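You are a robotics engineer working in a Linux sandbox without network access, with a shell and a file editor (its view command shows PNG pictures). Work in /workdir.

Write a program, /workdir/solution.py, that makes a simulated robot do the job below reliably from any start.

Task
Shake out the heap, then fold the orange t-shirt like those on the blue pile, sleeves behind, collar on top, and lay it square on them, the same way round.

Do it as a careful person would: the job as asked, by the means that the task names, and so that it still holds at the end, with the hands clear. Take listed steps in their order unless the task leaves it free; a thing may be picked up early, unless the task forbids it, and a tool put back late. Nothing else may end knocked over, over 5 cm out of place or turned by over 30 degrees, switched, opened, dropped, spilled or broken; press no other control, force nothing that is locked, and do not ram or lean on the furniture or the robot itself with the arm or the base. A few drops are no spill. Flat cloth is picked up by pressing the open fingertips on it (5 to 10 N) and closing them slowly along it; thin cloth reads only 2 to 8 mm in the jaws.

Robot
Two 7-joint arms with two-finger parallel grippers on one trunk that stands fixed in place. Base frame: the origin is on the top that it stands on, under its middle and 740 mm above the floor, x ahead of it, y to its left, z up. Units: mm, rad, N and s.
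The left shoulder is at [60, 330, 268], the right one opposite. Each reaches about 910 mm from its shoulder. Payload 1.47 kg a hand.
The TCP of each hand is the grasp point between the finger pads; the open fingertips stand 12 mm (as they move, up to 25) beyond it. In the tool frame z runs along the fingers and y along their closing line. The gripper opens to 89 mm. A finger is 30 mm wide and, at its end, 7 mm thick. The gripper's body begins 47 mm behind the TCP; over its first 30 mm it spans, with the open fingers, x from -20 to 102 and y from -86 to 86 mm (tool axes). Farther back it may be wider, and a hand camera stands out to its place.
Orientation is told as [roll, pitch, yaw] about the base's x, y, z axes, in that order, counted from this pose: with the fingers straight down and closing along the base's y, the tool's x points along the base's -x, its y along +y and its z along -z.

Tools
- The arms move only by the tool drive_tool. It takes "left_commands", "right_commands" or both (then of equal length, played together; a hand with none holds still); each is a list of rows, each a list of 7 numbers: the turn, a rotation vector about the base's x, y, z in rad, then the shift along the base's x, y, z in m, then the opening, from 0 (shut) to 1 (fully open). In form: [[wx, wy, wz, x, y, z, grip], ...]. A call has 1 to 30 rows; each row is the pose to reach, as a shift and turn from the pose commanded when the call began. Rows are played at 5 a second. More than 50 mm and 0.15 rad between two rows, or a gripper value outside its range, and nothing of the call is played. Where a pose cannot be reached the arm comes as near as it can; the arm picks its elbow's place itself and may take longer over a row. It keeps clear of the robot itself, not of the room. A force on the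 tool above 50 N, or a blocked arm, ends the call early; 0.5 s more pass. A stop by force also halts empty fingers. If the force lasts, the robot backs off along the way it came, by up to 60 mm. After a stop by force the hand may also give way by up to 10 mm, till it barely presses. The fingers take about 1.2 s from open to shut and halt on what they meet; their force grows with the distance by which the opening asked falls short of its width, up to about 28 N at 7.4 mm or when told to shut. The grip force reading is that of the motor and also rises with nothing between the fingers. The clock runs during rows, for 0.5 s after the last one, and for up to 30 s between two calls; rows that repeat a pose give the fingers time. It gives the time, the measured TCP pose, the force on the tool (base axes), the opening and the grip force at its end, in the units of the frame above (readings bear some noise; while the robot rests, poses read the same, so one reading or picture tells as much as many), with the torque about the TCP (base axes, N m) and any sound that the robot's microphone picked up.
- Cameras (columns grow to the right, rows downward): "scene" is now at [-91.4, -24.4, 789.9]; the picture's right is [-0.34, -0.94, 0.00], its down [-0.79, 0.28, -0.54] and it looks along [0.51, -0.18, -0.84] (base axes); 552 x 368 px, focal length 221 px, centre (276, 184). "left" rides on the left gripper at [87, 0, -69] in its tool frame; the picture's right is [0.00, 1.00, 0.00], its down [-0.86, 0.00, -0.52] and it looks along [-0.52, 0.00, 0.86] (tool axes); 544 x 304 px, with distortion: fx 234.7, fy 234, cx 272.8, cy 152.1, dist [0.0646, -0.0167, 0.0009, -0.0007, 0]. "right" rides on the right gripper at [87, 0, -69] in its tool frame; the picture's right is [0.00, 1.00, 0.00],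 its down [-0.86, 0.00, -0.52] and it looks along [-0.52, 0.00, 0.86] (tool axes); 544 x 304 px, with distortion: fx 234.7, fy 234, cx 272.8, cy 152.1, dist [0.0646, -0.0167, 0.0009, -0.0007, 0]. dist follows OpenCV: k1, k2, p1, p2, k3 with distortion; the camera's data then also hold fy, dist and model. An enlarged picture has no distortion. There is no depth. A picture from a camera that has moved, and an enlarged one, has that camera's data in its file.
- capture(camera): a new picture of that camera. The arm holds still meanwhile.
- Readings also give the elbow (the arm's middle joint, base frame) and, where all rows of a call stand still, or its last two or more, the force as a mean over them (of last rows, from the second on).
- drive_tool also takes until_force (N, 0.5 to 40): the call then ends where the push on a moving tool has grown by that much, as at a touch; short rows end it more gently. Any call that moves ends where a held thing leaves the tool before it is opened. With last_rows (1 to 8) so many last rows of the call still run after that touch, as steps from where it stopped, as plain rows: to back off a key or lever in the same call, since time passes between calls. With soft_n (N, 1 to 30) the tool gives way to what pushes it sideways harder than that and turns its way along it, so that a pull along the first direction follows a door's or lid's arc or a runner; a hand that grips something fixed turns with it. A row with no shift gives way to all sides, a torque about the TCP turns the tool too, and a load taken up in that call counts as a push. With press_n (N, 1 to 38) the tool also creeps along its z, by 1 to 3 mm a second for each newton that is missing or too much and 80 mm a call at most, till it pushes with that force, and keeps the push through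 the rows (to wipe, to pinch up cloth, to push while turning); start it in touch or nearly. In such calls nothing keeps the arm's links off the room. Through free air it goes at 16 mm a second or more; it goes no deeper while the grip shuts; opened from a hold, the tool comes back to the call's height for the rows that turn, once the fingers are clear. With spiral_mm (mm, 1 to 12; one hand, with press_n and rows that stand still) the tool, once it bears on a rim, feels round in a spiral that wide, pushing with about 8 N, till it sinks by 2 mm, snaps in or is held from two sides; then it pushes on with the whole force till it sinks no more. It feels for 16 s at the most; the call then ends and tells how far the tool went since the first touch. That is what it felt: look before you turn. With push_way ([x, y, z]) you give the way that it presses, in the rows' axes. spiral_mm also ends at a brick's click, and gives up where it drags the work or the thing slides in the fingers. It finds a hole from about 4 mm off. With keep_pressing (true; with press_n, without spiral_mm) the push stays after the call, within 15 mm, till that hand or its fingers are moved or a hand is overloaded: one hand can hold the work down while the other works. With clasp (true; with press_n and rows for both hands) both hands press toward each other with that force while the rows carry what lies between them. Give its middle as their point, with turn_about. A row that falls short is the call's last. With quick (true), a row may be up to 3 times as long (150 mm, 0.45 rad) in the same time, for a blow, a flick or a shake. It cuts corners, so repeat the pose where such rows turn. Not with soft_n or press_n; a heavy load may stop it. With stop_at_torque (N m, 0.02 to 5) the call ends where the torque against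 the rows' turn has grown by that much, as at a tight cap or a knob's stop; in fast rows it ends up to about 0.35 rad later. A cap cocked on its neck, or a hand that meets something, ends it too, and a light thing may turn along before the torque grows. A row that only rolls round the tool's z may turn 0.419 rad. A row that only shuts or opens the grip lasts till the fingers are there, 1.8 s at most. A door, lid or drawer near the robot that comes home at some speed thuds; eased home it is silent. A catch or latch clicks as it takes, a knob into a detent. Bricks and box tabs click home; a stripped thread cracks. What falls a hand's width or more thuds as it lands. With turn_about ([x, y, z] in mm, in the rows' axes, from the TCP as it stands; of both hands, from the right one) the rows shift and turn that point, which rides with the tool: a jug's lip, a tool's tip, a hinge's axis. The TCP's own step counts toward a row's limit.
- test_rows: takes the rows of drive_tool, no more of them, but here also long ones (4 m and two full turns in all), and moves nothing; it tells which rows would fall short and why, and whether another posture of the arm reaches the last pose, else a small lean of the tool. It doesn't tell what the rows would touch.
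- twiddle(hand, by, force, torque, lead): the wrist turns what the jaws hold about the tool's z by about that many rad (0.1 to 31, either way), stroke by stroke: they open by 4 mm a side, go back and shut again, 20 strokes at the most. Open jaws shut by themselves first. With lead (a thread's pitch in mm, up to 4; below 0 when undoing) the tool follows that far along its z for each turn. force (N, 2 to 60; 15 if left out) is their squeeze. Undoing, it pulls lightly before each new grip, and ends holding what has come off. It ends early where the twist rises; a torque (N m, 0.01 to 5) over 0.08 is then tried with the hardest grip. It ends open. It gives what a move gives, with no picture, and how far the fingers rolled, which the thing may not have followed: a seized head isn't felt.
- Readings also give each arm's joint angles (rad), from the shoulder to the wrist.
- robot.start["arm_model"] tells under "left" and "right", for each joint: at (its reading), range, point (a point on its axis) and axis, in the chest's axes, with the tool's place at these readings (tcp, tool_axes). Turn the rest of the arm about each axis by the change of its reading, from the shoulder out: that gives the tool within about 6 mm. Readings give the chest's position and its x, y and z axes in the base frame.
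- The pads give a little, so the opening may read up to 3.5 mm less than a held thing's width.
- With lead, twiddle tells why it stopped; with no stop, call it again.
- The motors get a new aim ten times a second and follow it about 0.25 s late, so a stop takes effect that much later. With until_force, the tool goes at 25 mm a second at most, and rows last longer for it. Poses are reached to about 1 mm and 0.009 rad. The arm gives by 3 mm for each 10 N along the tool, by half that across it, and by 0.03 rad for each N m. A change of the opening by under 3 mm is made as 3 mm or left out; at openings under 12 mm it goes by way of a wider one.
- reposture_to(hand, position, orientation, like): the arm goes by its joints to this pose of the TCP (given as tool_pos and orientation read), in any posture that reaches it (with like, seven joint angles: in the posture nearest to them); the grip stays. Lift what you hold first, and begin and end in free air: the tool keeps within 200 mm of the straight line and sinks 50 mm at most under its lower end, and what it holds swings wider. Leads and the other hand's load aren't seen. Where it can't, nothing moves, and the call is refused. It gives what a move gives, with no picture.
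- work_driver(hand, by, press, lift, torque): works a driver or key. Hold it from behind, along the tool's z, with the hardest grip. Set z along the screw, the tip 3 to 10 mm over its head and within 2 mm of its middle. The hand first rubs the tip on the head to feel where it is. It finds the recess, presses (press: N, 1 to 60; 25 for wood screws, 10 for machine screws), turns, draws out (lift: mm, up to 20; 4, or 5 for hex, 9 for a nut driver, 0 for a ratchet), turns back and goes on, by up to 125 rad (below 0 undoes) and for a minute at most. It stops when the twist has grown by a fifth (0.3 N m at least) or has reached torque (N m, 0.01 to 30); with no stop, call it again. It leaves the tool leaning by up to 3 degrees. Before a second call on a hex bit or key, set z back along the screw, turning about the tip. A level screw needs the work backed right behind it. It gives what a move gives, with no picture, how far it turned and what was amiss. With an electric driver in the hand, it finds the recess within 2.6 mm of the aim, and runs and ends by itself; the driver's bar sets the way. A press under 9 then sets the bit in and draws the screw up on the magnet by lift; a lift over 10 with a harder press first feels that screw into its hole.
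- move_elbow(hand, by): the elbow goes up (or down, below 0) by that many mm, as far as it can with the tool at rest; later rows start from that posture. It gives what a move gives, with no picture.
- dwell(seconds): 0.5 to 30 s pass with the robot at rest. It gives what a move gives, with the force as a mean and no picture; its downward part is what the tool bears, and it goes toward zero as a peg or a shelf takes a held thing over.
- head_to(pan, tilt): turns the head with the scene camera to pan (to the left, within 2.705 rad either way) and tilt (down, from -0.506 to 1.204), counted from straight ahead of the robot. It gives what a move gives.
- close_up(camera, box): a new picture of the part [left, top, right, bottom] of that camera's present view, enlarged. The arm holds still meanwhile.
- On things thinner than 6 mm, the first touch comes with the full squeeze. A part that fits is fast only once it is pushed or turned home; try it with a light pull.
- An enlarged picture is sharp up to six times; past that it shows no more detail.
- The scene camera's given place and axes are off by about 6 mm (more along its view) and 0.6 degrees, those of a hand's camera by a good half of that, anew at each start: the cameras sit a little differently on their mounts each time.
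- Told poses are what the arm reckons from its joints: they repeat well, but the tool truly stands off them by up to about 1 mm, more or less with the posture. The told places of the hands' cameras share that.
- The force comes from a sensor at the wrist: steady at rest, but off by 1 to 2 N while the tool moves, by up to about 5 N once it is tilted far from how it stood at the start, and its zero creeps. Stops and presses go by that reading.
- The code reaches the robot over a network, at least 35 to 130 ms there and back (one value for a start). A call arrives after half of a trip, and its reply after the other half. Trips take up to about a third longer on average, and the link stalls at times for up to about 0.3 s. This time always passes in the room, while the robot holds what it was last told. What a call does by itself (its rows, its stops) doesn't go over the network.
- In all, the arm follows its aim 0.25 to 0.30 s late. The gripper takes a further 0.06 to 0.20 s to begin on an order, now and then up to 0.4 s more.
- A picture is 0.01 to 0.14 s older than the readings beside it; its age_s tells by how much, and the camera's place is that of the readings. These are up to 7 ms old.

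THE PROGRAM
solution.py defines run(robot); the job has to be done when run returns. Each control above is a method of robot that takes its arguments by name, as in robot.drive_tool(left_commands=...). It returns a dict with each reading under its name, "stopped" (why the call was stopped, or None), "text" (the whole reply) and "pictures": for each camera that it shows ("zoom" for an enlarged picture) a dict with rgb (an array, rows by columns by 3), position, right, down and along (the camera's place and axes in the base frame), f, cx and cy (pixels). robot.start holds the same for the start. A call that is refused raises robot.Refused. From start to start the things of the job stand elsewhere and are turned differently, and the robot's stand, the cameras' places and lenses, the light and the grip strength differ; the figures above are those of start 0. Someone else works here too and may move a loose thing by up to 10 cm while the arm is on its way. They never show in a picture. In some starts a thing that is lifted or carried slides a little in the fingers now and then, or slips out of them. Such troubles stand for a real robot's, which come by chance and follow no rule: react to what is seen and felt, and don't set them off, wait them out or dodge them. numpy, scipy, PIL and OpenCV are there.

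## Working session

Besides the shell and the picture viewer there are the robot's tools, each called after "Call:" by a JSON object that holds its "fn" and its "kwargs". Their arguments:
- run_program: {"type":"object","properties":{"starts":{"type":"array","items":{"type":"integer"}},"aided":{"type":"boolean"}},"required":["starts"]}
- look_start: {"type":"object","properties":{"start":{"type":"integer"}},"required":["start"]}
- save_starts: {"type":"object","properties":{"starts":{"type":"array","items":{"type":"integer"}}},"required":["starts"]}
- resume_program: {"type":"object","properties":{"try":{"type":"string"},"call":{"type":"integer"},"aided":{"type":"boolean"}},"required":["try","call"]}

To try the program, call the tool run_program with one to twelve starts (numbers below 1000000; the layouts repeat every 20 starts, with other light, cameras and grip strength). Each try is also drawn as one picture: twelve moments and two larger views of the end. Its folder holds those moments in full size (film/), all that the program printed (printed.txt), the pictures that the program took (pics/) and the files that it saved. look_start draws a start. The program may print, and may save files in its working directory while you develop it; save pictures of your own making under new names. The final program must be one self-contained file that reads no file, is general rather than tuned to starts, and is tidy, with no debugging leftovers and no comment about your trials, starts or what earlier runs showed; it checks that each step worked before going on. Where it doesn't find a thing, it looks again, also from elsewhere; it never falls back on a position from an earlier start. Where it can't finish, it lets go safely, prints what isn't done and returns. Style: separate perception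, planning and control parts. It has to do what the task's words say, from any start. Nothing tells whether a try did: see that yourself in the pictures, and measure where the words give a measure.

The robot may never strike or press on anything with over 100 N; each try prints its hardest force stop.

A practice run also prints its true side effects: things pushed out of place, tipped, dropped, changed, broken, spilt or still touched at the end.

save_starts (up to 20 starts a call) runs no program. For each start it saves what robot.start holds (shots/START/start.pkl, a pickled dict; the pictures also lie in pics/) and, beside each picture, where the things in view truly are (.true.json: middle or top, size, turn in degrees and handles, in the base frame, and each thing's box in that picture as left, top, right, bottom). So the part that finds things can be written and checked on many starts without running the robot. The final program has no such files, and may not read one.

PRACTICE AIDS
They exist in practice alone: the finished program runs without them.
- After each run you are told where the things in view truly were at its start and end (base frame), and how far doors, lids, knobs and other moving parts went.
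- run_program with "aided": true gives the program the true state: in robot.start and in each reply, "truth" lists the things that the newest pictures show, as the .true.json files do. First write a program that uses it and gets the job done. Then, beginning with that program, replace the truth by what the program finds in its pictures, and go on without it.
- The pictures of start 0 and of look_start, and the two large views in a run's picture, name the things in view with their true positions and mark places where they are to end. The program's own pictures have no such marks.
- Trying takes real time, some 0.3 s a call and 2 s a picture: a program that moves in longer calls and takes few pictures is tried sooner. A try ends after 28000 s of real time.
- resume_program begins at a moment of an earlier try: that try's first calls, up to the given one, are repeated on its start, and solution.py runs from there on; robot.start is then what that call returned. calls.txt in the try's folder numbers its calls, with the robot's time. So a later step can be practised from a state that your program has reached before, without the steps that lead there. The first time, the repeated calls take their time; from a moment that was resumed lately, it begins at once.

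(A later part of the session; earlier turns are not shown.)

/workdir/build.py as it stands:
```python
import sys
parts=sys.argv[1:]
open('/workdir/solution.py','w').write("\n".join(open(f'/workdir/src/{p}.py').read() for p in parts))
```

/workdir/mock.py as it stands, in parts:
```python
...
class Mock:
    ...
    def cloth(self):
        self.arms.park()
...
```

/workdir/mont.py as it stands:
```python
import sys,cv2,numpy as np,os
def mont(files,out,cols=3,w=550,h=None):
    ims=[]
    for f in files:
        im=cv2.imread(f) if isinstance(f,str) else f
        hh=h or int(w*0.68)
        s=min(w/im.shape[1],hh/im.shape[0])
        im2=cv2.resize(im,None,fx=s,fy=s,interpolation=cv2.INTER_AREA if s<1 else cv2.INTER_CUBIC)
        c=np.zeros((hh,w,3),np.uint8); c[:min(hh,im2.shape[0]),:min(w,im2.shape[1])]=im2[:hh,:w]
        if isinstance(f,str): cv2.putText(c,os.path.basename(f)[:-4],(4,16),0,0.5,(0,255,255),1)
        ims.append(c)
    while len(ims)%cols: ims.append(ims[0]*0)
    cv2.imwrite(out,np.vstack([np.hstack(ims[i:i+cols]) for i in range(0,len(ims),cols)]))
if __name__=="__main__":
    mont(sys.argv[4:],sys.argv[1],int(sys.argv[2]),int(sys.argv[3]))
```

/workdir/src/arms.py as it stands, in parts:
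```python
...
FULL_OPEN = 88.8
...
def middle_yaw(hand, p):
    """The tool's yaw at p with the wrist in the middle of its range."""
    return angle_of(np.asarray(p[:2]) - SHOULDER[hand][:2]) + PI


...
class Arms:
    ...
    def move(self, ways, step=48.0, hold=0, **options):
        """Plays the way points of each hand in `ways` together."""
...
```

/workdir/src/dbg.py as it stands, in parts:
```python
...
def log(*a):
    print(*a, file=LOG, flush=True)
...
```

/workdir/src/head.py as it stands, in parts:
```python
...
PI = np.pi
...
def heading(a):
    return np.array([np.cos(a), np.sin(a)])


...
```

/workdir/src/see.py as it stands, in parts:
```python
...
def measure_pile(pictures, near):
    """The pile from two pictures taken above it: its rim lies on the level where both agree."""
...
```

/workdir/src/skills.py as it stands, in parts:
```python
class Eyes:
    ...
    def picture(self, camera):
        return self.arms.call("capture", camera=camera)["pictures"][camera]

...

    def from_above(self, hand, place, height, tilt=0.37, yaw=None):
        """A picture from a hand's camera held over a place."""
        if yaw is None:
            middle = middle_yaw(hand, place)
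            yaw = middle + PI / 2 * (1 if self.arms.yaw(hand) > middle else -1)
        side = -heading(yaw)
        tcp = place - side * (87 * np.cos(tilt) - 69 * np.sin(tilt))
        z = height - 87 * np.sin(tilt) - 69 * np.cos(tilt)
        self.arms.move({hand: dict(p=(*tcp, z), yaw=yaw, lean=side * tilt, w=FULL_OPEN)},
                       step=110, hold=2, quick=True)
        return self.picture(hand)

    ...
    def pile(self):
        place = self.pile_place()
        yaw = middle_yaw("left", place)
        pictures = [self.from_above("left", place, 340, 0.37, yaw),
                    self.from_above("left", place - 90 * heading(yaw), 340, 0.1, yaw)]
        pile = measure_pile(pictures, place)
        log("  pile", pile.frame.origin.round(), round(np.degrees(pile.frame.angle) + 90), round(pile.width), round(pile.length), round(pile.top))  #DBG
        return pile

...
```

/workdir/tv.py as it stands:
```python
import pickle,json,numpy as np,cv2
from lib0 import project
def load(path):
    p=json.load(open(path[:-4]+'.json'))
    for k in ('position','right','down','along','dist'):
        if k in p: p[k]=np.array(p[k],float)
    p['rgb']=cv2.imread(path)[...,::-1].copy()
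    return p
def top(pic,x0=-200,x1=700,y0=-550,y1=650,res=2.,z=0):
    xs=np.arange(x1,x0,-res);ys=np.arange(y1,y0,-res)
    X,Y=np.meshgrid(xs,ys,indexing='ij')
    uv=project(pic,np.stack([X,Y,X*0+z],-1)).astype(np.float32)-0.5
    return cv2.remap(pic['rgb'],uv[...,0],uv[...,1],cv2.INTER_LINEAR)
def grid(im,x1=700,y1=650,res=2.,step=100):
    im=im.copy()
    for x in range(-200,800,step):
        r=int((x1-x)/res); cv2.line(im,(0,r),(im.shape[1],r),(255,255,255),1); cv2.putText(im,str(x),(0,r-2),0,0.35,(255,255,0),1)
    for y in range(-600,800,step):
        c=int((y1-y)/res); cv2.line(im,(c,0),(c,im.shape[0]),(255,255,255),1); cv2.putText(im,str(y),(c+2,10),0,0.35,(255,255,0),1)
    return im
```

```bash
        show(self, cloth, hold, [], grips)  #DBG
        hands = self.hands
        hands.pinch(cloth, grips, PI / 2, most_wrong=0.3 if hold == "tips" else 0.15)
        self.last_hold = hold
        middle, _, span = hands.line()
        lane = self.lane()
        hands.carry([(*middle[:2], 120), (380, max(lane, -100), 480)], PI / 2, span if hold == "tips" else span - 15)
        if hold == "tips":
            hands.shake((0, 0, 120))
        hands.stretch(540 if hold == "tips" else span + 20)
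        hands.shake((100, 0, 0) if hold == "hem" else (0, 0, 90))
        hang(self, hold)  #DBG
        path = lay_path(hold, lane, self.far_edge)
        hands.carry(path)
        hands.release(unit(np.subtract(path[-1], path[-2])[:2]), 44)

    def fold_side(self, cloth, frame, sign):
        grips, way, radii = side_fold(cloth, frame, sign, self.pile.width / 2)
        show(self, cloth, "side", [], grips, radii)  #DBG
        self.hands.pinch(cloth, grips)
        self.hands.turn_over(way, radii, P["short"])

    def fold_left(self, cloth):
        flat, _ = fit_shirt(cloth, self.far_edge)
        if not lies_ready(cloth, flat, self.lane(), self.far_edge):
            self.start_over("the shirt does not lie flat")
        self.fold_side(cloth, flat.frame, 1)
        self.step = self.fold_right

    def fold_right(self, cloth):
        _, shape = fit_shirt(cloth, self.far_edge)
        show(self, cloth, "left folded", [shape])  #DBG
        if shape.score < 0.86 or abs(wrap(shape.frame.angle)) > 0.35:
            self.start_over("the left side is not folded straight")
        frame = shape.frame
        lane = self.lane(clipped(SHIRT, np.array([0.0, 1.0]), self.pile.width / 2), 20)
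        if frame.origin[1] < lane - 50:
            grips = [Grip(frame.place((a, 68)), frame.along, 30) for a in (330, 60)]
            self.hands.slide(grips, (0, lane - frame.origin[1]))
            return
        self.fold_side(cloth, frame, -1)
        self.step = self.drape if P["end"] == "B" else self.fold_half

    def strip(self, cloth):
        box = Box(cloth.outline, 0.0)
        show(self, cloth, "strip", [], [], [box.length, box.width, box.fill * 100])  #DBG
        detail(self, cloth)  #DBG
        if abs(box.width - self.pile.width) > 50 or box.length < 390:
            self.start_over("the sides are not folded straight")
        return box

    def fold_half(self, cloth):
        box = self.strip(cloth)
        grips = end_grips(cloth, box, -1, 12, 40)
        show(self, cloth, "half", [], grips)  #DBG
        self.hands.pinch(cloth, grips)
        self.hands.turn_over(box.frame.along, [(420 - 2 * (12 + grips[0].drag())) / 2] * 2, 0.1)
        self.step = self.stack

    def stack(self, cloth):
        box = Box(cloth.outline, 0.0)
        detail(self, cloth)  #DBG
        self.pile = self.eyes.pile()
        grips = end_grips(cloth, box, 1, 14, 46)
        show(self, cloth, "packet", [], grips, [box.length, box.width, box.fill * 100])  #DBG
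        hands, frame, top = self.hands, self.pile.frame, self.pile.top + TIP
        hands.pinch(cloth, grips, frame.angle + PI / 2, level=8)
        held = 17 + 14 + grips[0].drag()
        hanging = box.length - held
        end = held - box.length / 2
        middle = hands.line()[0]
        lifted = middle[:2] - box.frame.along * hanging * 0.8
        hands.carry([(*lifted, TIP + hanging), (*lifted, top + hanging + 70)], step=35)
        hang(self, "packet")  #DBG
        hands.carry([(*frame.place((end + hanging + 35, 0)), top + hanging + 50)], frame.angle + PI / 2, step=35, hold=3)
        hang(self, "over", self.pile)  #DBG
        hands.carry([(*frame.place((end + s, 0)), top + h) for s, h in ((hanging + 15, hanging + 5), (25, 28), (0, 18))], step=25)
        hang(self, "down", self.pile)  #DBG
        hands.release(-frame.along)
        self.step = self.check

    def drape(self, cloth):
        box = self.strip(cloth)
        self.pile = self.eyes.pile()
        grips = end_grips(cloth, box, 1, 12, 42)
        show(self, cloth, "drape", [], grips)  #DBG
        hands, frame, top = self.hands, self.pile.frame, self.pile.top + TIP
        hands.pinch(cloth, grips, frame.angle + PI / 2, level=3)
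        held = 19 + 12 + grips[0].drag()
        hanging = SHIRT_LENGTH - held
        fold = 114.0
        end = held - fold
        hem = fold - (hanging - (fold - end) - 8)
        middle = hands.line()[0]
        lifted = middle[:2] - box.frame.along * hanging * 0.6
        hands.carry([(*lifted, TIP + hanging * 0.7), (*lifted, top + hanging + 40)], step=35)
        hang(self, "strip")  #DBG
        hands.carry([(*frame.place((hem - 20, 0)), top + hanging + 30)], frame.angle + PI / 2, step=35, hold=4)
        hang(self, "over", self.pile)  #DBG
        rest = hanging - (fold + 10 - hem)
        hands.carry([(*frame.place((s, 0)), top + h) for s, h in ((hem, hanging), (fold + 10, rest + 5))], step=25)
        hang(self, "turn", self.pile)  #DBG
        hands.carry([(*frame.place((s, 0)), top + h) for s, h in ((fold - 50, rest - 15), (end + 45, 75), (end, 20))], step=25)
        hang(self, "down", self.pile)  #DBG
        hands.release(-frame.along)
        self.step = self.check

    def check(self, _):
        frame = self.pile.frame
        picture = self.eyes.from_above("left", frame.origin, 380, 0.37, middle_yaw("left", frame.origin))
        cloth = Cloth(Map(picture, self.pile.top + 10, 190), self.eyes.edges)
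        box = Box(cloth.outline, frame.angle)
        log("  RESULT", frame.local(box.frame.origin).round(), round(np.degrees(box.frame.angle - frame.angle)), round(box.length), round(box.width), round(box.fill, 2))  #DBG
        self.arms.park()
        hang(self, "end", self.pile, 60)  #DBG
        self.step = None


def run(robot):
    job = Job(robot)
    for _ in range(11):
        try:
            job.step(job.eyes.cloth() if job.step != job.check else None)
        except Trouble as trouble:
            log("  TROUBLE", trouble)  #DBG
            print(str(trouble)[:60])  #DBG
            try:
                job.hands.let_go(job.lane())
            except Trouble as trouble:
                log("  TROUBLE 2", trouble)  #DBG
                job.hands.both(dict(w=45))
        if job.step is None:
            return
    print("not done")
E
cat > src/dbg2.py <<'E'
P = {}
def show(job, cloth, tag, shapes=(), grips=(), nums=()):
    im = cloth.rgb[..., ::-1].copy()
    for s, col in zip(shapes, ((0, 255, 0), (255, 255, 0))):
        for p in s.parts():
            if len(p) > 2: cv2.polylines(im, [cells_of(p)], True, col, 1)
    for g, col in zip(grips, ((255, 0, 0), (0, 255, 255))):
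        for sg in (1, -1):
            q = g.place + sg * g.closing * (g.opening / 2 + 3)
            cv2.line(im, cells_of(q + 15 * perp(g.closing)).tolist(), cells_of(q - 15 * perp(g.closing)).tolist(), col, 2)
    im = cv2.flip(im[20:320, 20:400], -1).copy()
    txt = " ".join([f"{s.score:.3f}" for s in shapes] + [f"{v:.0f}" for v in nums])
    cv2.putText(im, txt, (2, 294), 0, 0.5, (255, 255, 255), 1)
    job.k = getattr(job, "k", 0) + 1
    cv2.imwrite(f"d{job.k:02d}_{tag.replace(' ', '_')}.png", im)
    log("  SHOW", job.k, tag, txt, *[np.round([*s.frame.origin, np.degrees(wrap(s.frame.angle)), np.degrees(s.values[3]), s.values[4]]) for s in shapes], "print", area_of(cloth.print))
    if shapes or nums: tlog(job.arms, tag)
def keep(job, tag, pic):
    job.k = getattr(job, "k", 0) + 1
    cv2.imwrite(f"d{job.k:02d}_{tag.replace(' ', '_')}.png", pic["rgb"][..., ::-1])
def hang(job, tag, pile=None, top=None):
    m = job.hands.line()[0]; c = m[:2] if pile is None else pile.frame.origin
    r = 170 if pile is not None or job.hands.line()[2] < 200 else 260
    keep(job, "h_" + tag, job.eyes.enlarged([(c[0] + i * 110, c[1] + j * r, z) for i in (-1.4, 1) for j in (-1, 1) for z in (0, top or m[2])]))
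    tlog(job.arms, tag)
def detail(job, cloth):
    lo, hi = cloth.outline.min(0) - 20, cloth.outline.max(0) + 20
    keep(job, "detail", job.eyes.enlarged([(x, y, 0) for x in (lo[0], hi[0]) for y in (lo[1], hi[1])]))
_run = run
def run(robot):
    import traceback
    v = variant() // 20 % 6
    for k, vals in VARIANTS.items(): P[k] = vals[v % len(vals)]
    log("wall", time.strftime("%H:%M:%S"), P)
    try: _run(robot)
    except Exception as e:
        log(traceback.format_exc()); print("CRASH", repr(e)[:80])
    log("wall", time.strftime("%H:%M:%S"))
E
cat > src/var.py <<'E'
VARIANTS = dict(end="BABABA", short=[0, 0, 0.45, 0.45, 0, 0.45], inset=[10, 3, 10, 3, 3, 10])
E
cat > b.sh <<'E'
cd /workdir && python3 build.py head dbg see plan arms skills job dbg2 var && python3 -m pyflakes solution.py 2>/dev/null; true
E
cat > mock.py <<'E'
"""Dry run with a scripted series of drawn shirts: checks row limits, reach and python errors."""
import sys,os,pickle,numpy as np,importlib.util,shutil,glob
from scipy.spatial.transform import Rotation as Rot
sys.path.insert(0,'/workdir')
import tv
class Refused(Exception): pass
class Mock:
    Refused=Refused
    def __init__(s):
        s.start=pickle.load(open('/workdir/shots/0/start.pkl','rb')); s.t=0
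        s.s={k:v for k,v in s.start.items() if k!='pictures'}
    def out(s,**k): s.s['time']=round(s.t,1); return dict(s.s,pictures={},stopped=None,**k)
    def drive_tool(s,quick=False,**k):
        for h in('left','right'):
            rows=k.get(h+'_commands')
            if not rows: continue
            assert 1<=len(rows)<=30
            r=np.array([[0]*7]+rows); mm=3 if quick else 1
            assert np.all(np.linalg.norm(np.diff(r[:,3:6],axis=0),axis=1)<=0.05*mm+1e-9),'shift'
            assert np.all(np.linalg.norm(np.diff(r[:,:3],axis=0),axis=1)<=0.15*mm+1e-9),('turn',np.linalg.norm(np.diff(r[:,:3],axis=0),axis=1))
            s.s[h+'_tool_pos']=list(np.array(s.s[h+'_tool_pos'])+r[-1,3:6]*1000)
            R=Rot.from_rotvec(r[-1,:3])*Rot.from_euler('xyz',s.s[h+'_orientation'])
            s.s[h+'_orientation']=list(R.as_euler('xyz'))
            s.s[h+'_width']=max(4,round(r[-1,6]*88.8,1)); n=len(rows)
            yaw=s.s[h+'_orientation'][2]; roll=m.wrap(yaw-m.middle_yaw(h,s.s[h+'_tool_pos']))
            f=R.apply([0,0,-1.]); s.s[h+'_joint angles']=[0,0,0,0,round(np.arccos(-f[2])/10,3)*0,np.arccos(min(1,-f[2])),roll*(1 if h=='left' else -1)]
        s.t+=0.6+0.2*n; return s.out()
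    def capture(s,camera): return dict(stopped=None,pictures={camera:tv.load(D+'003_scene.png')})
    def close_up(s,camera,box): return dict(stopped=None,pictures={'zoom':tv.load(D+'004_zoom.png')})
    def __getattr__(s,n): return lambda **k:s.out()
D='/workdir/runs/007_start108/pics/'
if __name__=='__main__':
    d='/workdir/tmp/mock_start'+sys.argv[1]; shutil.rmtree(d,ignore_errors=True); os.makedirs(d); os.chdir(d)
    sp=importlib.util.spec_from_file_location('sol','/workdir/solution.py'); m=importlib.util.module_from_spec(sp); sp.loader.exec_module(m)
    px,py,pa=[float(v) for v in sys.argv[2:5]] if len(sys.argv)>2 else (375,380,124)
    def pile(self):
        o=m.Frame((px,py),np.radians(pa-90)).place([(-110,60),(-95,92),(110,92),(110,-92),(-95,-92),(-110,-60)]); return m.Pile(o,42.)
    m.Eyes.pile=pile
    m.Eyes.check=lambda self,c,g,w:[x.place for x in g]
    m.Eyes.heap=lambda self,c:(self.from_above('right',c.middle,430),c)[1]
    class V: pass
    def drawn(self,polys,fish=None):
        v=V(); v.seen=np.ones(m.GRID.shape[:2],bool); v.orange=np.any([m.painted(p) for p in polys if len(p)>2],0); v.white=~v.seen
        if fish is not None: v.white=np.linalg.norm(m.GRID-fish,axis=2)<30
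        v.rgb=np.dstack([v.orange*200]*3).astype(np.uint8); c=m.Cloth(v,self.edges); c.by_head=True; return c
    faceup=len(sys.argv)>5
    def script(self):
        y=m.free_lane(pile(0),m.SHIRT,150,25); y2=m.free_lane(pile(0),m.clipped(m.SHIRT,np.array([0,1.]),92),150,20); print('lanes',y,y2)
        yield m.Cloth(m.Map(tv.load(D+'004_zoom.png'),5),self.edges)
        yield drawn(self,m.Shape(520,y,0,0,50).parts())
        if faceup:
            yield drawn(self,m.Shape(385,y,0,np.pi,180).parts(),(440,y))
            yield drawn(self,m.Shape(370,min(-80,y-30)+25,np.pi/2).parts(),(370,y))
        else: yield drawn(self,m.Shape(385,y,0,np.pi,180).parts())
        yield drawn(self,m.Shape(375,y,0).parts())
        if y<y2-50: yield drawn(self,m.Shape(375,y,0,np.pi/2,92).parts()); y=y2
        yield drawn(self,m.Shape(375,y,0,np.pi/2,92).parts())
        strip=m.clipped(m.clipped(m.SHIRT,np.array([0,1.]),92),np.array([0,-1.]),92)
        yield drawn(self,[strip+(150,y)])
        yield drawn(self,[m.clipped(strip,np.array([-1.,0]),-210)+(130,y)])
    def cloth(self):
        self.arms.park()
        if not hasattr(self,'gen'): self.gen=script(self)
        c=next(self.gen); c.by_head=True; return c
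    m.Eyes.cloth=cloth
    def check(self,_): self.step=None
    m.Job.check=check
    R=Mock(); m.run(R); print('mock ok',R.t)
E
sh b.sh; python3 mock.py 0; python3 mock.py 20 401 180 61 f; cut -c1-190 tmp/mock_start20/log.txt | sed 's/F -*0.0 -*0.0 -*0.0//g; s/q 0.0 0.0 0.0 0.0 0.0//g' | grep -v -e capture -e close_up | head -150
```

```text
lanes -20.0 -20.0
mock ok 110.99999999999999
lanes -220.0 -80.0
mock ok 153.20000000000005
wall 19:50:17 {'end': 'A', 'short': 0, 'inset': 3}
[1] drive_tool t=1.8 real=0  |l 380 480 300  w88.8  0.0 -1.6 |r 380 -480 300  w88.8  0.0 1.6
[2] head_to t=1.8 real=0  |l 380 480 300  w88.8  0.0 -1.6 |r 380 -480 300  w88.8  0.0 1.6
[5] drive_tool t=2.8 real=0  |l 380 480 300  w88.8  0.0 -1.6 |r 380 -480 300  w88.8  0.0 1.6
  SHOW 1 spread 0.346 0.537 [ 349. -175.   18.    0.  400.] [ 665. -296.  161.   90.    0.] print 0.0
[6] drive_tool t=4.6 real=0  |l 380 480 300  w88.8  0.0 -1.6 |r 374 -67 334  w88.8  0.4 1.7
  SHOW 2 tips  print 0.0
[8] drive_tool t=6.8 real=0  |l 353 -20 130  w55.0 q 0.0 0.0 0.0 0.0 nan 0.0 -0.6 |r 461 -198 130  w55.0  0.0 1.4
[9] drive_tool t=8.2 real=0  |l 353 -20 30  w55.0  0.0 -0.6 |r 461 -198 30  w55.0 q 0.0 0.0 0.0 0.0 nan 0.0 1.4
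[10] drive_tool t=10.2 real=0  |l 353 -20 30  w4  0.0 -0.6 |r 461 -198 30  w4 q 0.0 0.0 0.0 0.0 nan 0.0 1.4
[11] drive_tool t=12.8 real=0  |l 380 4 480  w4  0.0 -1.3 |r 380 -204 480  w4  0.0 2.0
[12] drive_tool t=14.2 real=0  |l 380 4 480  w4  0.0 -1.3 |r 380 -204 480  w4  0.0 2.0
[13] drive_tool t=15.6 real=0  |l 380 170 480  w4  0.0 -1.6 |r 380 -370 480  w4  0.0 1.5
[14] drive_tool t=16.4 real=0  |l 380 166 480  w4  0.0 -1.6 |r 380 -366 480  w4  0.0 1.5
[15] drive_tool t=17.8 real=0  |l 380 166 480  w4  0.0 -1.6 |r 380 -366 480  w4  0.0 1.5
[17] drive_tool t=21.8 real=0  |l 554 56 75  w4  0.0 -1.6 |r 554 -476 75  w4  0.0 1.4
[18] drive_tool t=23.8 real=0  |l 576 56 175  w44.0  0.0 -1.6 |r 576 -476 175  w44.0  0.0 1.4
[19] drive_tool t=25.6 real=0  |l 380 480 300  w44.0  0.0 -1.6 |r 380 -480 300  w44.0  0.0 1.2
  SHOW 4 spread 0.855 0.991 [ 299. -219.    0.    0.  400.] [ 296. -220.    0.    0.   50.] print 0.0
  SHOW 5 hem  print 0.0
[20] drive_tool t=27.8 real=0  |l 318 -16 220  w42.2  0.0 -0.6 |r 316 -373 220  w42.2  0.1 -1.4
[21] drive_tool t=29.2 real=0  |l 310 -78 130  w42.0  0.0 -0.6 |r 308 -360 130  w42.0  0.0 -1.7
[22] drive_tool t=30.6 real=0  |l 310 -78 30  w42.0  0.0 -0.6 |r 308 -360 30  w42.0 q 0.0 0.0 0.0 0.0 nan 0.0 -1.7
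[23] drive_tool t=32.6 real=0  |l 310 -78 30  w4  0.0 -0.6 |r 308 -360 30  w4  0.0 -1.7
[24] drive_tool t=35.4 real=0  |l 380 34 480  w4  0.0 -0.8 |r 380 -234 480  w4  0.0 -1.3
[25] drive_tool t=36.2 real=0  |l 380 51 480  w4  0.0 -0.9 |r 380 -251 480  w4 q 0.0 0.0 0.0 0.0 nan 0.0 -1.3
[26] drive_tool t=37.0 real=0  |l 380 48 480  w4  0.0 -0.8 |r 380 -248 480  w4 q 0.0 0.0 0.0 0.0 nan 0.0 -1.3
[27] drive_tool t=38.4 real=0  |l 380 48 480  w4  0.0 -0.8 |r 380 -248 480  w4 q 0.0 0.0 0.0 0.0 nan 0.0 -1.3
[29] drive_tool t=42.8 real=0  |l 270 -62 120  w4  0.0 -0.5 |r 270 -358 120  w4  0.2 -1.7
[30] drive_tool t=44.8 real=0  |l 248 -62 220  w44.0  0.0 -0.4 |r 248 -358 220  w44.0  0.4 -1.7
[31] drive_tool t=46.8 real=0  |l 380 480 300  w44.0 q 0.0 0.0 0.0 0.0 nan 0.0 -1.6 |r 380 -480 300  w44.0 q 0.0 0.0 0.0 0.0 nan 0.0 -1.6
  SHOW 7 spread 0.913 0.991 [ 204. -219.    0.    0.  400.] [ 161. -222.    0.  179.  180.] print 2788.0
  SHOW 8 side  print 2788.0
[32] drive_tool t=49.2 real=0  |l 538 -70 130  w44.0 q 0.0 0.0 0.0 0.0 nan 0.0 0.7 |r 224 -74 130  w42.0 q 0.0 0.0 0.0 0.0 nan 0.0 1.0
[33] drive_tool t=50.6 real=0  |l 538 -70 30  w44.0 q 0.0 0.0 0.0 0.0 nan 0.0 0.7 |r 224 -74 30  w42.0 q 0.0 0.0 0.0 0.0 nan 0.0 1.0
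[34] drive_tool t=52.6 real=0  |l 538 -70 30  w4 q 0.0 0.0 0.0 0.0 nan 0.0 0.7 |r 224 -74 30  w4 q 0.0 0.0 0.0 0.0 nan 0.0 1.0
[35] drive_tool t=56.4 real=0  |l 380 49 480  w4  0.0 2.3 |r 380 -249 480  w4  0.0 -1.3
[36] drive_tool t=57.2 real=0  |l 380 67 480  w4  0.0 2.3 |r 380 -267 480  w4  0.0 -1.4
[37] drive_tool t=58.0 real=0  |l 380 63 480  w4  0.0 2.3 |r 380 -263 480  w4  0.0 -1.4
[38] drive_tool t=59.4 real=0  |l 380 63 480  w4  0.0 2.3 |r 380 -263 480  w4  0.0 -1.4
[40] drive_tool t=64.0 real=0  |l 542 -77 32  w4  0.0 2.3 |r 542 -403 32  w4  0.0 -1.7
[41] drive_tool t=66.0 real=0  |l 564 -77 132  w44.0  0.0 2.2 |r 564 -403 132  w44.0  0.0 -1.7
[42] drive_tool t=68.0 real=0  |l 380 480 300  w44.0  0.0 1.1 |r 380 -480 300  w44.0 q 0.0 0.0 0.0 0.0 nan 0.0 -1.6
  SHOW 10 spread 0.957 0.994 [ 372. -447.   90.    0.  400.] [ 372. -449.   90.  180.  209.] print 2788.0
  SHOW 11 shoulders  print 2788.0
[43] drive_tool t=70.4 real=0  |l 548 -78 130  w44.0  0.0 0.7 |r 194 -78 130  w44.0  0.0 1.1
[44] drive_tool t=71.8 real=0  |l 548 -78 30  w44.0  0.0 0.7 |r 194 -78 30  w44.0  0.0 1.1
[45] drive_tool t=73.8 real=0  |l 548 -78 30  w4  0.0 0.7 |r 194 -78 30  w4  0.0 1.1
[46] drive_tool t=77.8 real=0  |l 380 70 480  w4  0.0 2.3 |r 380 -270 480  w4  0.0 -1.4
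[47] drive_tool t=78.6 real=0  |l 380 87 480  w4  0.0 2.2 |r 380 -287 480  w4  0.0 -1.4
[48] drive_tool t=79.4 real=0  |l 380 84 480  w4  0.0 2.2 |r 380 -284 480  w4  0.0 -1.4
[49] drive_tool t=80.8 real=0  |l 380 84 480  w4  0.0 2.2 |r 380 -284 480  w4  0.0 -1.4
[51] drive_tool t=85.4 real=0  |l 542 -26 32  w4  0.0 2.2 |r 542 -394 32  w4  0.0 -1.7
[52] drive_tool t=87.4 real=0  |l 564 -26 132  w44.0  0.0 2.2 |r 564 -394 132  w44.0  0.0 -1.7
[53] drive_tool t=89.4 real=0  |l 380 480 300  w44.0  0.0 1.1 |r 380 -480 300  w44.0  0.0 -1.6
  SHOW 13 spread 0.990 0.993 [ 149. -221.    0.    0.  400.] [ 149. -221.    0.  274.  214.] print 0.0
  SHOW 14 side 105 46 print 0.0
[54] drive_tool t=91.6 real=0  |l 468 1 130  w40.0  0.0 0.7 |r 170 -63 130  w40.0  0.0 1.2
[55] drive_tool t=93.0 real=0  |l 468 1 30  w40.0  0.0 0.7 |r 170 -63 30  w40.0  0.0 1.2
[56] drive_tool t=95.0 real=0  |l 468 1 30  w4  0.0 0.7 |r 170 -63 30  w4  0.0 1.2
[57] drive_tool t=97.2 real=0  |l 472 -209 38  w4  0.0 0.9 |r 172 -155 38  w4  0.1 1.0
[58] drive_tool t=99.2 real=0  |l 472 -227 138  w36.0  0.0 1.0 |r 172 -173 138  w36.0  0.3 1.0
[59] drive_tool t=101.4 real=0  |l 380 480 300  w36.0  0.0 -0.4 |r 380 -480 300  w36.0  0.0 -0.5
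  SHOW 15 left folded 0.990 [ 150. -220.    0.   90.   92.] print 0.0
[60] drive_tool t=103.8 real=0  |l 480 -152 130  w30.0  0.0 -0.7 |r 210 -152 130  w30.0  0.1 -0.7
[61] drive_tool t=105.2 real=0  |l 480 -152 30  w30.0  0.0 -0.7 |r 210 -152 30  w30.0  0.0 -0.7
[62] drive_tool t=108.0 real=0  |l 480 -12 30  w30.0  0.0 -0.9 |r 210 -12 30  w30.0  0.0 -0.4
[63] drive_tool t=109.2 real=0  |l 480 -12 130  w30.0  0.0 -0.9 |r 210 -12 130  w30.0  0.0 -0.4
[64] drive_tool t=111.0 real=0  |l 380 480 300  w30.0 q 0.0 0.0 0.0 0.0 nan 0.0 -1.6 |r 380 -480 300  w30.0  0.0 -1.6
  SHOW 16 left folded 0.995 [151. -81.   0.  90.  92.] print 0.0
  SHOW 17 side 44 105 print 0.0
[65] drive_tool t=113.6 real=0  |l 168 -235 130  w40.0 q 0.0 0.0 0.0 0.0 nan 0.0 1.4 |r 468 -301 130  w40.0 q 0.0 0.0 0.0 0.0 nan 0.0 0.1
[66] drive_tool t=115.0 real=0  |l 168 -235 30  w40.0 q 0.0 0.0 0.0 0.0 nan 0.0 1.4 |r 468 -301 30  w40.0 q 0.0 0.0 0.0 0.0 nan 0.0 0.1
[67] drive_tool t=117.0 real=0  |l 168 -235 30  w4 q 0.0 0.0 0.0 0.0 nan 0.0 1.4 |r 468 -301 30  w4 q 0.0 0.0 0.0 0.0 nan 0.0 0.1
[68] drive_tool t=119.2 real=0  |l 170 -147 38  w4 q 0.0 0.0 0.0 0.0 nan 0.0 1.3 |r 472 -91 38  w4 q 0.0 0.0 0.0 0.0 nan 0.0 0.5
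[69] drive_tool t=121.2 real=0  |l 170 -129 138  w36.0 q 0.0 0.0 0.0 0.0 nan 0.0 1.3 |r 472 -73 138  w36.0 q 0.0 0.0 0.0 0.0 nan 0.0 0.6
[70] drive_tool t=123.4 real=0  |l 380 480 300  w36.0 q 0.0 0.0 0.0 0.0 nan 0.0 -0.5 |r 380 -480 300  w36.0 q 0.0 0.0 0.0 0.0 nan 0.0 -0.4
  SHOW 18 strip 446 184 97 print 0.0
  SHOW 20 half  print 0.0
[72] drive_tool t=125.6 real=0  |l 162 0 130  w40.0  0.0 2.8 |r 162 -156 130  w40.0  0.2 2.6
[73] drive_tool t=127.0 real=0  |l 162 0 30  w40.0  0.0 2.8 |r 162 -156 30  w40.0  0.1 2.6
[74] drive_tool t=129.0 real=0  |l 162 0 30  w4  0.0 2.8 |r 162 -156 30  w4  0.1 2.6
[75] drive_tool t=132.8 real=0  |l 513 0 56  w4  0.0 2.2 |r 513 -156 56  w4  0.0 1.9
[76] drive_tool t=134.8 real=0  |l 531 0 156  w36.0  0.0 2.2 |r 531 -156 156  w36.0  0.0 1.9
[77] drive_tool t=136.6 real=0  |l 380 480 300  w36.0  0.0 1.1 |r 380 -480 300  w36.0  0.0 1.1
  SHOW 22 packet 236 184 94 print 0.0
[79] drive_tool t=138.8 real=0  |l 546 -4 130  w46.0  0.0 2.2 |r 546 -160 130  w46.0  0.0 1.9
[80] drive_tool t=140.2 real=0  |l 546 -4 38  w46.0  0.0 2.2 |r 546 -160 38  w46.0  0.0 1.9
[81] drive_tool t=142.2 real=0  |l 546 -4 38  w4  0.0 2.2 |r 546 -160 38  w4  0.0 1.9
[82] drive_tool t=145.0 real=0  |l 402 -4 316  w4  0.0 2.3 |r 402 -160 316  w4  0.0 2.0
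[84] drive_tool t=147.8 real=0  |l 573 174 296  w4  0.0 1.4 |r 497 38 296  w4  0.0 2.8
[86] drive_tool t=151.2 real=0  |l 385 278 84  w4 q 0.0 0.0 0.0 0.0 nan 0.0 1.2 |r 309 142 84  w4  0.0 2.9
[88] drive_tool t=153.2 real=0  |l 369 287 184  w36.0 q 0.0 0.0 0.0 0.0 nan 0.0 1.2 |r 293 151 184  w36.0  0.0 2.9
wall 19:50:20/workdir/mock.py:26: RuntimeWarning: invalid value encountered in arccos
  f=R.apply([0,0,-1.]); s.s[h+'_joint angles']=[0,0,0,0,round(np.arccos(-f[2])/10,3)*0,np.arccos(min(1,-f[2])),roll*(1 if h=='left' else -1)]
/workdir/mock.py:26: RuntimeWarning: invalid value encountered in arccos
  f=R.apply([0,0,-1.]); s.s[h+'_joint angles']=[0,0,0,0,round(np.arccos(-f[2])/10,3)*0,np.arccos(min(1,-f[2])),roll*(1 if h=='left' else -1)]
```

```bash
cd /workdir && python3 - <<'E'
s=open('src/plan.py').read()
s=s.replace('''    if hold == "tips":
        return [(200''','''    if hold == "tips":
        lane = max(lane, -150)
        return [(200''')
open('src/plan.py','w').write(s)
s=open('mock.py').read().replace("round(np.arccos(-f[2])/10,3)*0","0")
open('mock.py','w').write(s)
E
sh b.sh; for v in 0 20 40 60; do python3 mock.py $v 419 251 96; done
```

```text
lanes -100.0 -20.0
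mock ok 120.2
lanes -100.0 -20.0
mock ok 129.40000000000003
lanes -100.0 -20.0
mock ok 120.2
lanes -100.0 -20.0
mock ok 129.40000000000003
```

Call:
{"fn": "run_program", "kwargs": {"starts": [0,22,43,66,85,112], "aided": true}}

```text
start 0: the program ran to its end; ended at 9 s after 9 calls; force stops 0; side effects: none; picture: runs/010_start0/film.png
truly, at the start (base frame, mm): orange t-shirt middle [392.0, -119.0, 32.0], its own corners (two of the hem, then the upper outer ends) [[471.0, -115.0, 1.0], [399.0, -124.0, 1.0], [343.0, -21.0, 1.0], [447.0, -196.0, 1.0]], the middle of its top edge [308.0, -97.0, 5.0], 20% lying open
truly, at the end (base frame, mm): orange t-shirt middle [392.0, -119.0, 32.0], its own corners (two of the hem, then the upper outer ends) [[471.0, -115.0, 1.0], [399.0, -124.0, 1.0], [343.0, -21.0, 1.0], [447.0, -196.0, 1.0]], the middle of its top edge [308.0, -97.0, 5.0], 20% lying open; folded blue t-shirt middle [375.0, 380.0, 31.0], turned 124.0 degrees; folded blue t-shirt middle [371.0, 375.0, 10.0], turned 121.0 degrees; yellow dish towel middle [180.0, 691.0, 29.0], its own corners [[67.0, 745.0, 6.0], [165.0, 699.0, 1.0], [259.0, 643.0, 1.0], [150.0, 630.0, 1.0]], 16% lying open
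CRASH Trouble('the blue pile is not in view')

start 22: the program ran to its end; ended at 7 s after 9 calls; force stops 0; side effects: none; picture: runs/010_start22/film.png
truly, at the start (base frame, mm): orange t-shirt middle [392.0, -119.0, 32.0], its own corners (two of the hem, then the upper outer ends) [[471.0, -115.0, 1.0], [399.0, -124.0, 1.0], [343.0, -21.0, 1.0], [447.0, -196.0, 1.0]], the middle of its top edge [308.0, -97.0, 5.0], 20% lying open
truly, at the end (base frame, mm): orange t-shirt middle [392.0, -119.0, 32.0], its own corners (two of the hem, then the upper outer ends) [[471.0, -115.0, 1.0], [399.0, -124.0, 1.0], [343.0, -21.0, 1.0], [447.0, -196.0, 1.0]], the middle of its top edge [308.0, -97.0, 5.0], 20% lying open; folded blue t-shirt middle [367.0, 308.0, 31.0], turned 93.0 degrees; folded blue t-shirt middle [355.0, 302.0, 10.0], turned 91.0 degrees
CRASH Trouble('the blue pile is not in view')

start 43: the program ran to its end; ended at 7 s after 9 calls; force stops 0; side effects: none; picture: runs/010_start43/film.png
truly, at the start (base frame, mm): orange t-shirt middle [392.0, -119.0, 32.0], its own corners (two of the hem, then the upper outer ends) [[471.0, -115.0, 1.0], [399.0, -124.0, 1.0], [343.0, -21.0, 1.0], [447.0, -196.0, 1.0]], the middle of its top edge [308.0, -97.0, 5.0], 20% lying open; folded blue t-shirt middle [419.0, 251.0, 31.0], turned 96.0 degrees; folded blue t-shirt middle [407.0, 242.0, 10.0], turned 93.0 degrees
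truly, at the end (base frame, mm): orange t-shirt middle [392.0, -119.0, 32.0], its own corners (two of the hem, then the upper outer ends) [[471.0, -115.0, 1.0], [399.0, -124.0, 1.0], [343.0, -21.0, 1.0], [447.0, -196.0, 1.0]], the middle of its top edge [308.0, -97.0, 5.0], 20% lying open; folded blue t-shirt middle [419.0, 251.0, 31.0], turned 96.0 degrees; folded blue t-shirt middle [407.0, 242.0, 10.0], turned 93.0 degrees
CRASH Trouble('the blue pile is not in view')

start 66: the program ran to its end; ended at 7 s after 9 calls; force stops 0; side effects: none; picture: runs/010_start66/film.png
truly, at the start (base frame, mm): orange t-shirt middle [392.0, -119.0, 32.0], its own corners (two of the hem, then the upper outer ends) [[471.0, -115.0, 1.0], [399.0, -124.0, 1.0], [343.0, -21.0, 1.0], [447.0, -196.0, 1.0]], the middle of its top edge [308.0, -97.0, 5.0], 20% lying open
truly, at the end (base frame, mm): orange t-shirt middle [392.0, -119.0, 32.0], its own corners (two of the hem, then the upper outer ends) [[471.0, -115.0, 1.0], [399.0, -124.0, 1.0], [343.0, -21.0, 1.0], [447.0, -196.0, 1.0]], the middle of its top edge [308.0, -97.0, 5.0], 20% lying open; folded blue t-shirt middle [446.0, 333.0, 31.0], turned 90.0 degrees; folded blue t-shirt middle [436.0, 330.0, 10.0], turned 88.0 degrees
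CRASH Trouble('the blue pile is not in view')

start 85: the program ran to its end; ended at 7 s after 9 calls; force stops 0; side effects: none; picture: runs/010_start85/film.png
truly, at the start (base frame, mm): orange t-shirt middle [398.0, -101.0, 32.0], its own corners (two of the hem, then the upper outer ends) [[319.0, -105.0, 1.0], [391.0, -96.0, 1.0], [447.0, -199.0, 1.0], [343.0, -24.0, 1.0]], the middle of its top edge [482.0, -123.0, 5.0], 20% lying open
truly, at the end (base frame, mm): orange t-shirt middle [398.0, -101.0, 32.0], its own corners (two of the hem, then the upper outer ends) [[319.0, -105.0, 1.0], [391.0, -96.0, 1.0], [447.0, -199.0, 1.0], [343.0, -24.0, 1.0]], the middle of its top edge [482.0, -123.0, 5.0], 20% lying open; folded blue t-shirt middle [361.0, 370.0, 31.0], turned 75.0 degrees; folded blue t-shirt middle [351.0, 370.0, 10.0], turned 73.0 degrees; yellow dish towel middle [181.0, 691.0, 29.0], its own corners [[67.0, 745.0, 6.0], [165.0, 699.0, 1.0], [259.0, 643.0, 1.0], [150.0, 630.0, 1.0]], 16% lying open
CRASH Trouble('the blue pile is not in view')

start 112: the program ran to its end; ended at 6 s after 9 calls; force stops 0; side effects: none; picture: runs/010_start112/film.png
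truly, at the start (base frame, mm): orange t-shirt middle [392.0, -119.0, 32.0], its own corners (two of the hem, then the upper outer ends) [[471.0, -115.0, 1.0], [399.0, -124.0, 1.0], [343.0, -21.0, 1.0], [447.0, -196.0, 1.0]], the middle of its top edge [308.0, -97.0, 5.0], 20% lying open; folded blue t-shirt middle [401.0, 180.0, 31.0], turned 61.0 degrees; folded blue t-shirt middle [392.0, 177.0, 10.0], turned 58.0 degrees
truly, at the end (base frame, mm): orange t-shirt middle [392.0, -119.0, 32.0], its own corners (two of the hem, then the upper outer ends) [[471.0, -115.0, 1.0], [399.0, -124.0, 1.0], [343.0, -21.0, 1.0], [447.0, -196.0, 1.0]], the middle of its top edge [308.0, -97.0, 5.0], 20% lying open; folded blue t-shirt middle [401.0, 180.0, 31.0], turned 61.0 degrees; folded blue t-shirt middle [392.0, 177.0, 10.0], turned 58.0 degrees
CRASH Trouble('the blue pile is not in view')
```

```bash
cd /workdir && cut -c1-200 runs/010_start22/log.txt; python3 mont.py tmp/m.png 4 480 runs/010_start{22,0}/pics/00[3-9]*{scene,left}.png
```

```text
wall 19:52:06 {'end': 'A', 'short': 0, 'inset': 3}
[1] drive_tool t=2.0 real=2  |l 380 481 300 F 0.0 0.1 0.2 w88.8 q -0.1 -0.4 -0.3 2.2 -0.1 1.3 -1.5 |r 380 -480 300 F 0.0 0.1 -0.3 w88.8 q -0.8 -0.4 0.3 2.2 0.1 1.3 1.5
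[2] head_to t=3.2 real=1  |l 380 480 300 F -0.1 0.1 0.0 w88.8 q -0.1 -0.4 -0.3 2.2 -0.1 1.3 -1.5 |r 380 -480 300 F -0.1 0.0 -0.1 w88.8 q -0.8 -0.4 0.3 2.2 0.1 1.3 1.5
[3] capture t=None real=1 
[4] close_up t=None real=1 
[5] capture t=None real=1 
[6] drive_tool t=5.2 real=2  |l 309 303 244 F 0.0 -0.1 0.2 w88.8 q -0.2 -0.7 0.2 2.5 0.1 1.4 -0.1 |r 380 -480 300 F 0.1 -0.1 0.0 w88.8 q -0.8 -0.4 0.3 2.2 0.1 1.3 1.5
[7] capture t=None real=1 
[8] drive_tool t=6.5 real=2  |l 375 296 263 F 0.1 0.2 0.0 w88.8 q -0.2 -0.7 0.3 2.5 0.2 1.2 -0.2 |r 380 -480 300 F 0.1 -0.3 0.0 w88.8 q -0.8 -0.4 0.3 2.2 0.1 1.3 1.5
[9] capture t=None real=1 
Traceback (most recent call last):
  File "solution.py", line 1160, in run
    try: _run(robot)
         ~~~~^^^^^^^
  File "solution.py", line 1110, in run
    job = Job(robot)
  File "solution.py", line 966, in __init__
    self.pile = self.eyes.pile()
                ~~~~~~~~~~~~~~^^
  File "solution.py", line 824, in pile
    pile = measure_pile(pictures, place)
  File "solution.py", line 403, in measure_pile
    first, second = (GRID[painted(blue_outline(Map(p, z), near))].mean(0) for p in pictures)
    ^^^^^^^^^^^^^
  File "solution.py", line 403, in <genexpr>
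    first, second = (GRID[painted(blue_outline(Map(p, z), near))].mean(0) for p in pictures)
                                  ~~~~~~~~~~~~^^^^^^^^^^^^^^^^^
  File "solution.py", line 394, in blue_outline
    raise Trouble("the blue pile is not in view")
<run_path>.Trouble: the blue pile is not in view

wall 19:52:19
```

View /workdir/tmp/m.png

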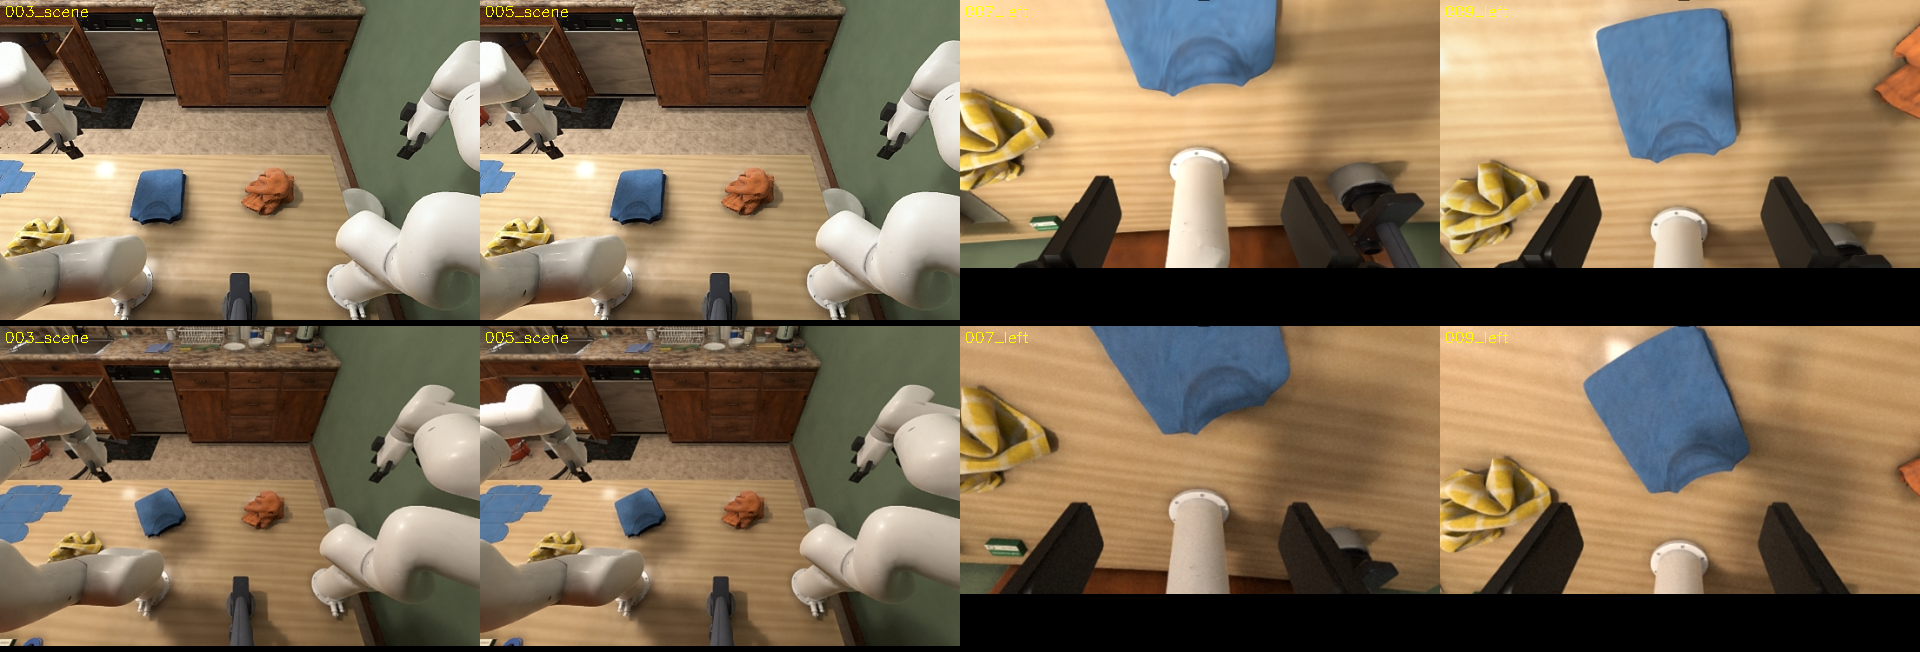

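```bash
cd /workdir && python3 - <<'E'
s=open('src/skills.py').read()
a=s.index('    def from_above'); b=s.index('    def cloth(self)')
s=s[:a]+'''    def from_above(self, hand, place, height, aside=0.0):
        """A picture from a hand's camera that looks down on a place, from over it or from aside."""
        middle = middle_yaw(hand, place)
        yaw = middle + PI / 2 * (1 if self.arms.yaw(hand) > middle else -1)
        side, tilt = -heading(yaw), 0.37 - np.arctan2(aside, height)
        tcp = place + side * (aside - 87 * np.cos(tilt) + 69 * np.sin(tilt))
        z = height - 87 * np.sin(tilt) - 69 * np.cos(tilt)
        self.arms.move({hand: dict(p=(*tcp, z), yaw=yaw, lean=side * tilt, w=FULL_OPEN)},
                       step=110, hold=2, quick=True)
        return self.picture(hand)

'''+s[b:]
a=s.index('        yaw = middle_yaw("left", place)'); b=s.index('        log("  pile"')
s=s[:a]+'''        pile = measure_pile([self.from_above("left", place, 400, aside) for aside in (0.0, 110.0)], place)
'''+s[b:]
open('src/skills.py','w').write(s)
s=open('src/job.py').read()
s=s.replace('''from_above("left", frame.origin, 380, 0.37, middle_yaw("left", frame.origin))''','''from_above("left", frame.origin, 420)''')
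open('src/job.py','w').write(s)
E
sh b.sh; python3 mock.py 20 419 251 96
```

```text
lanes -100.0 -20.0
mock ok 129.40000000000003
```

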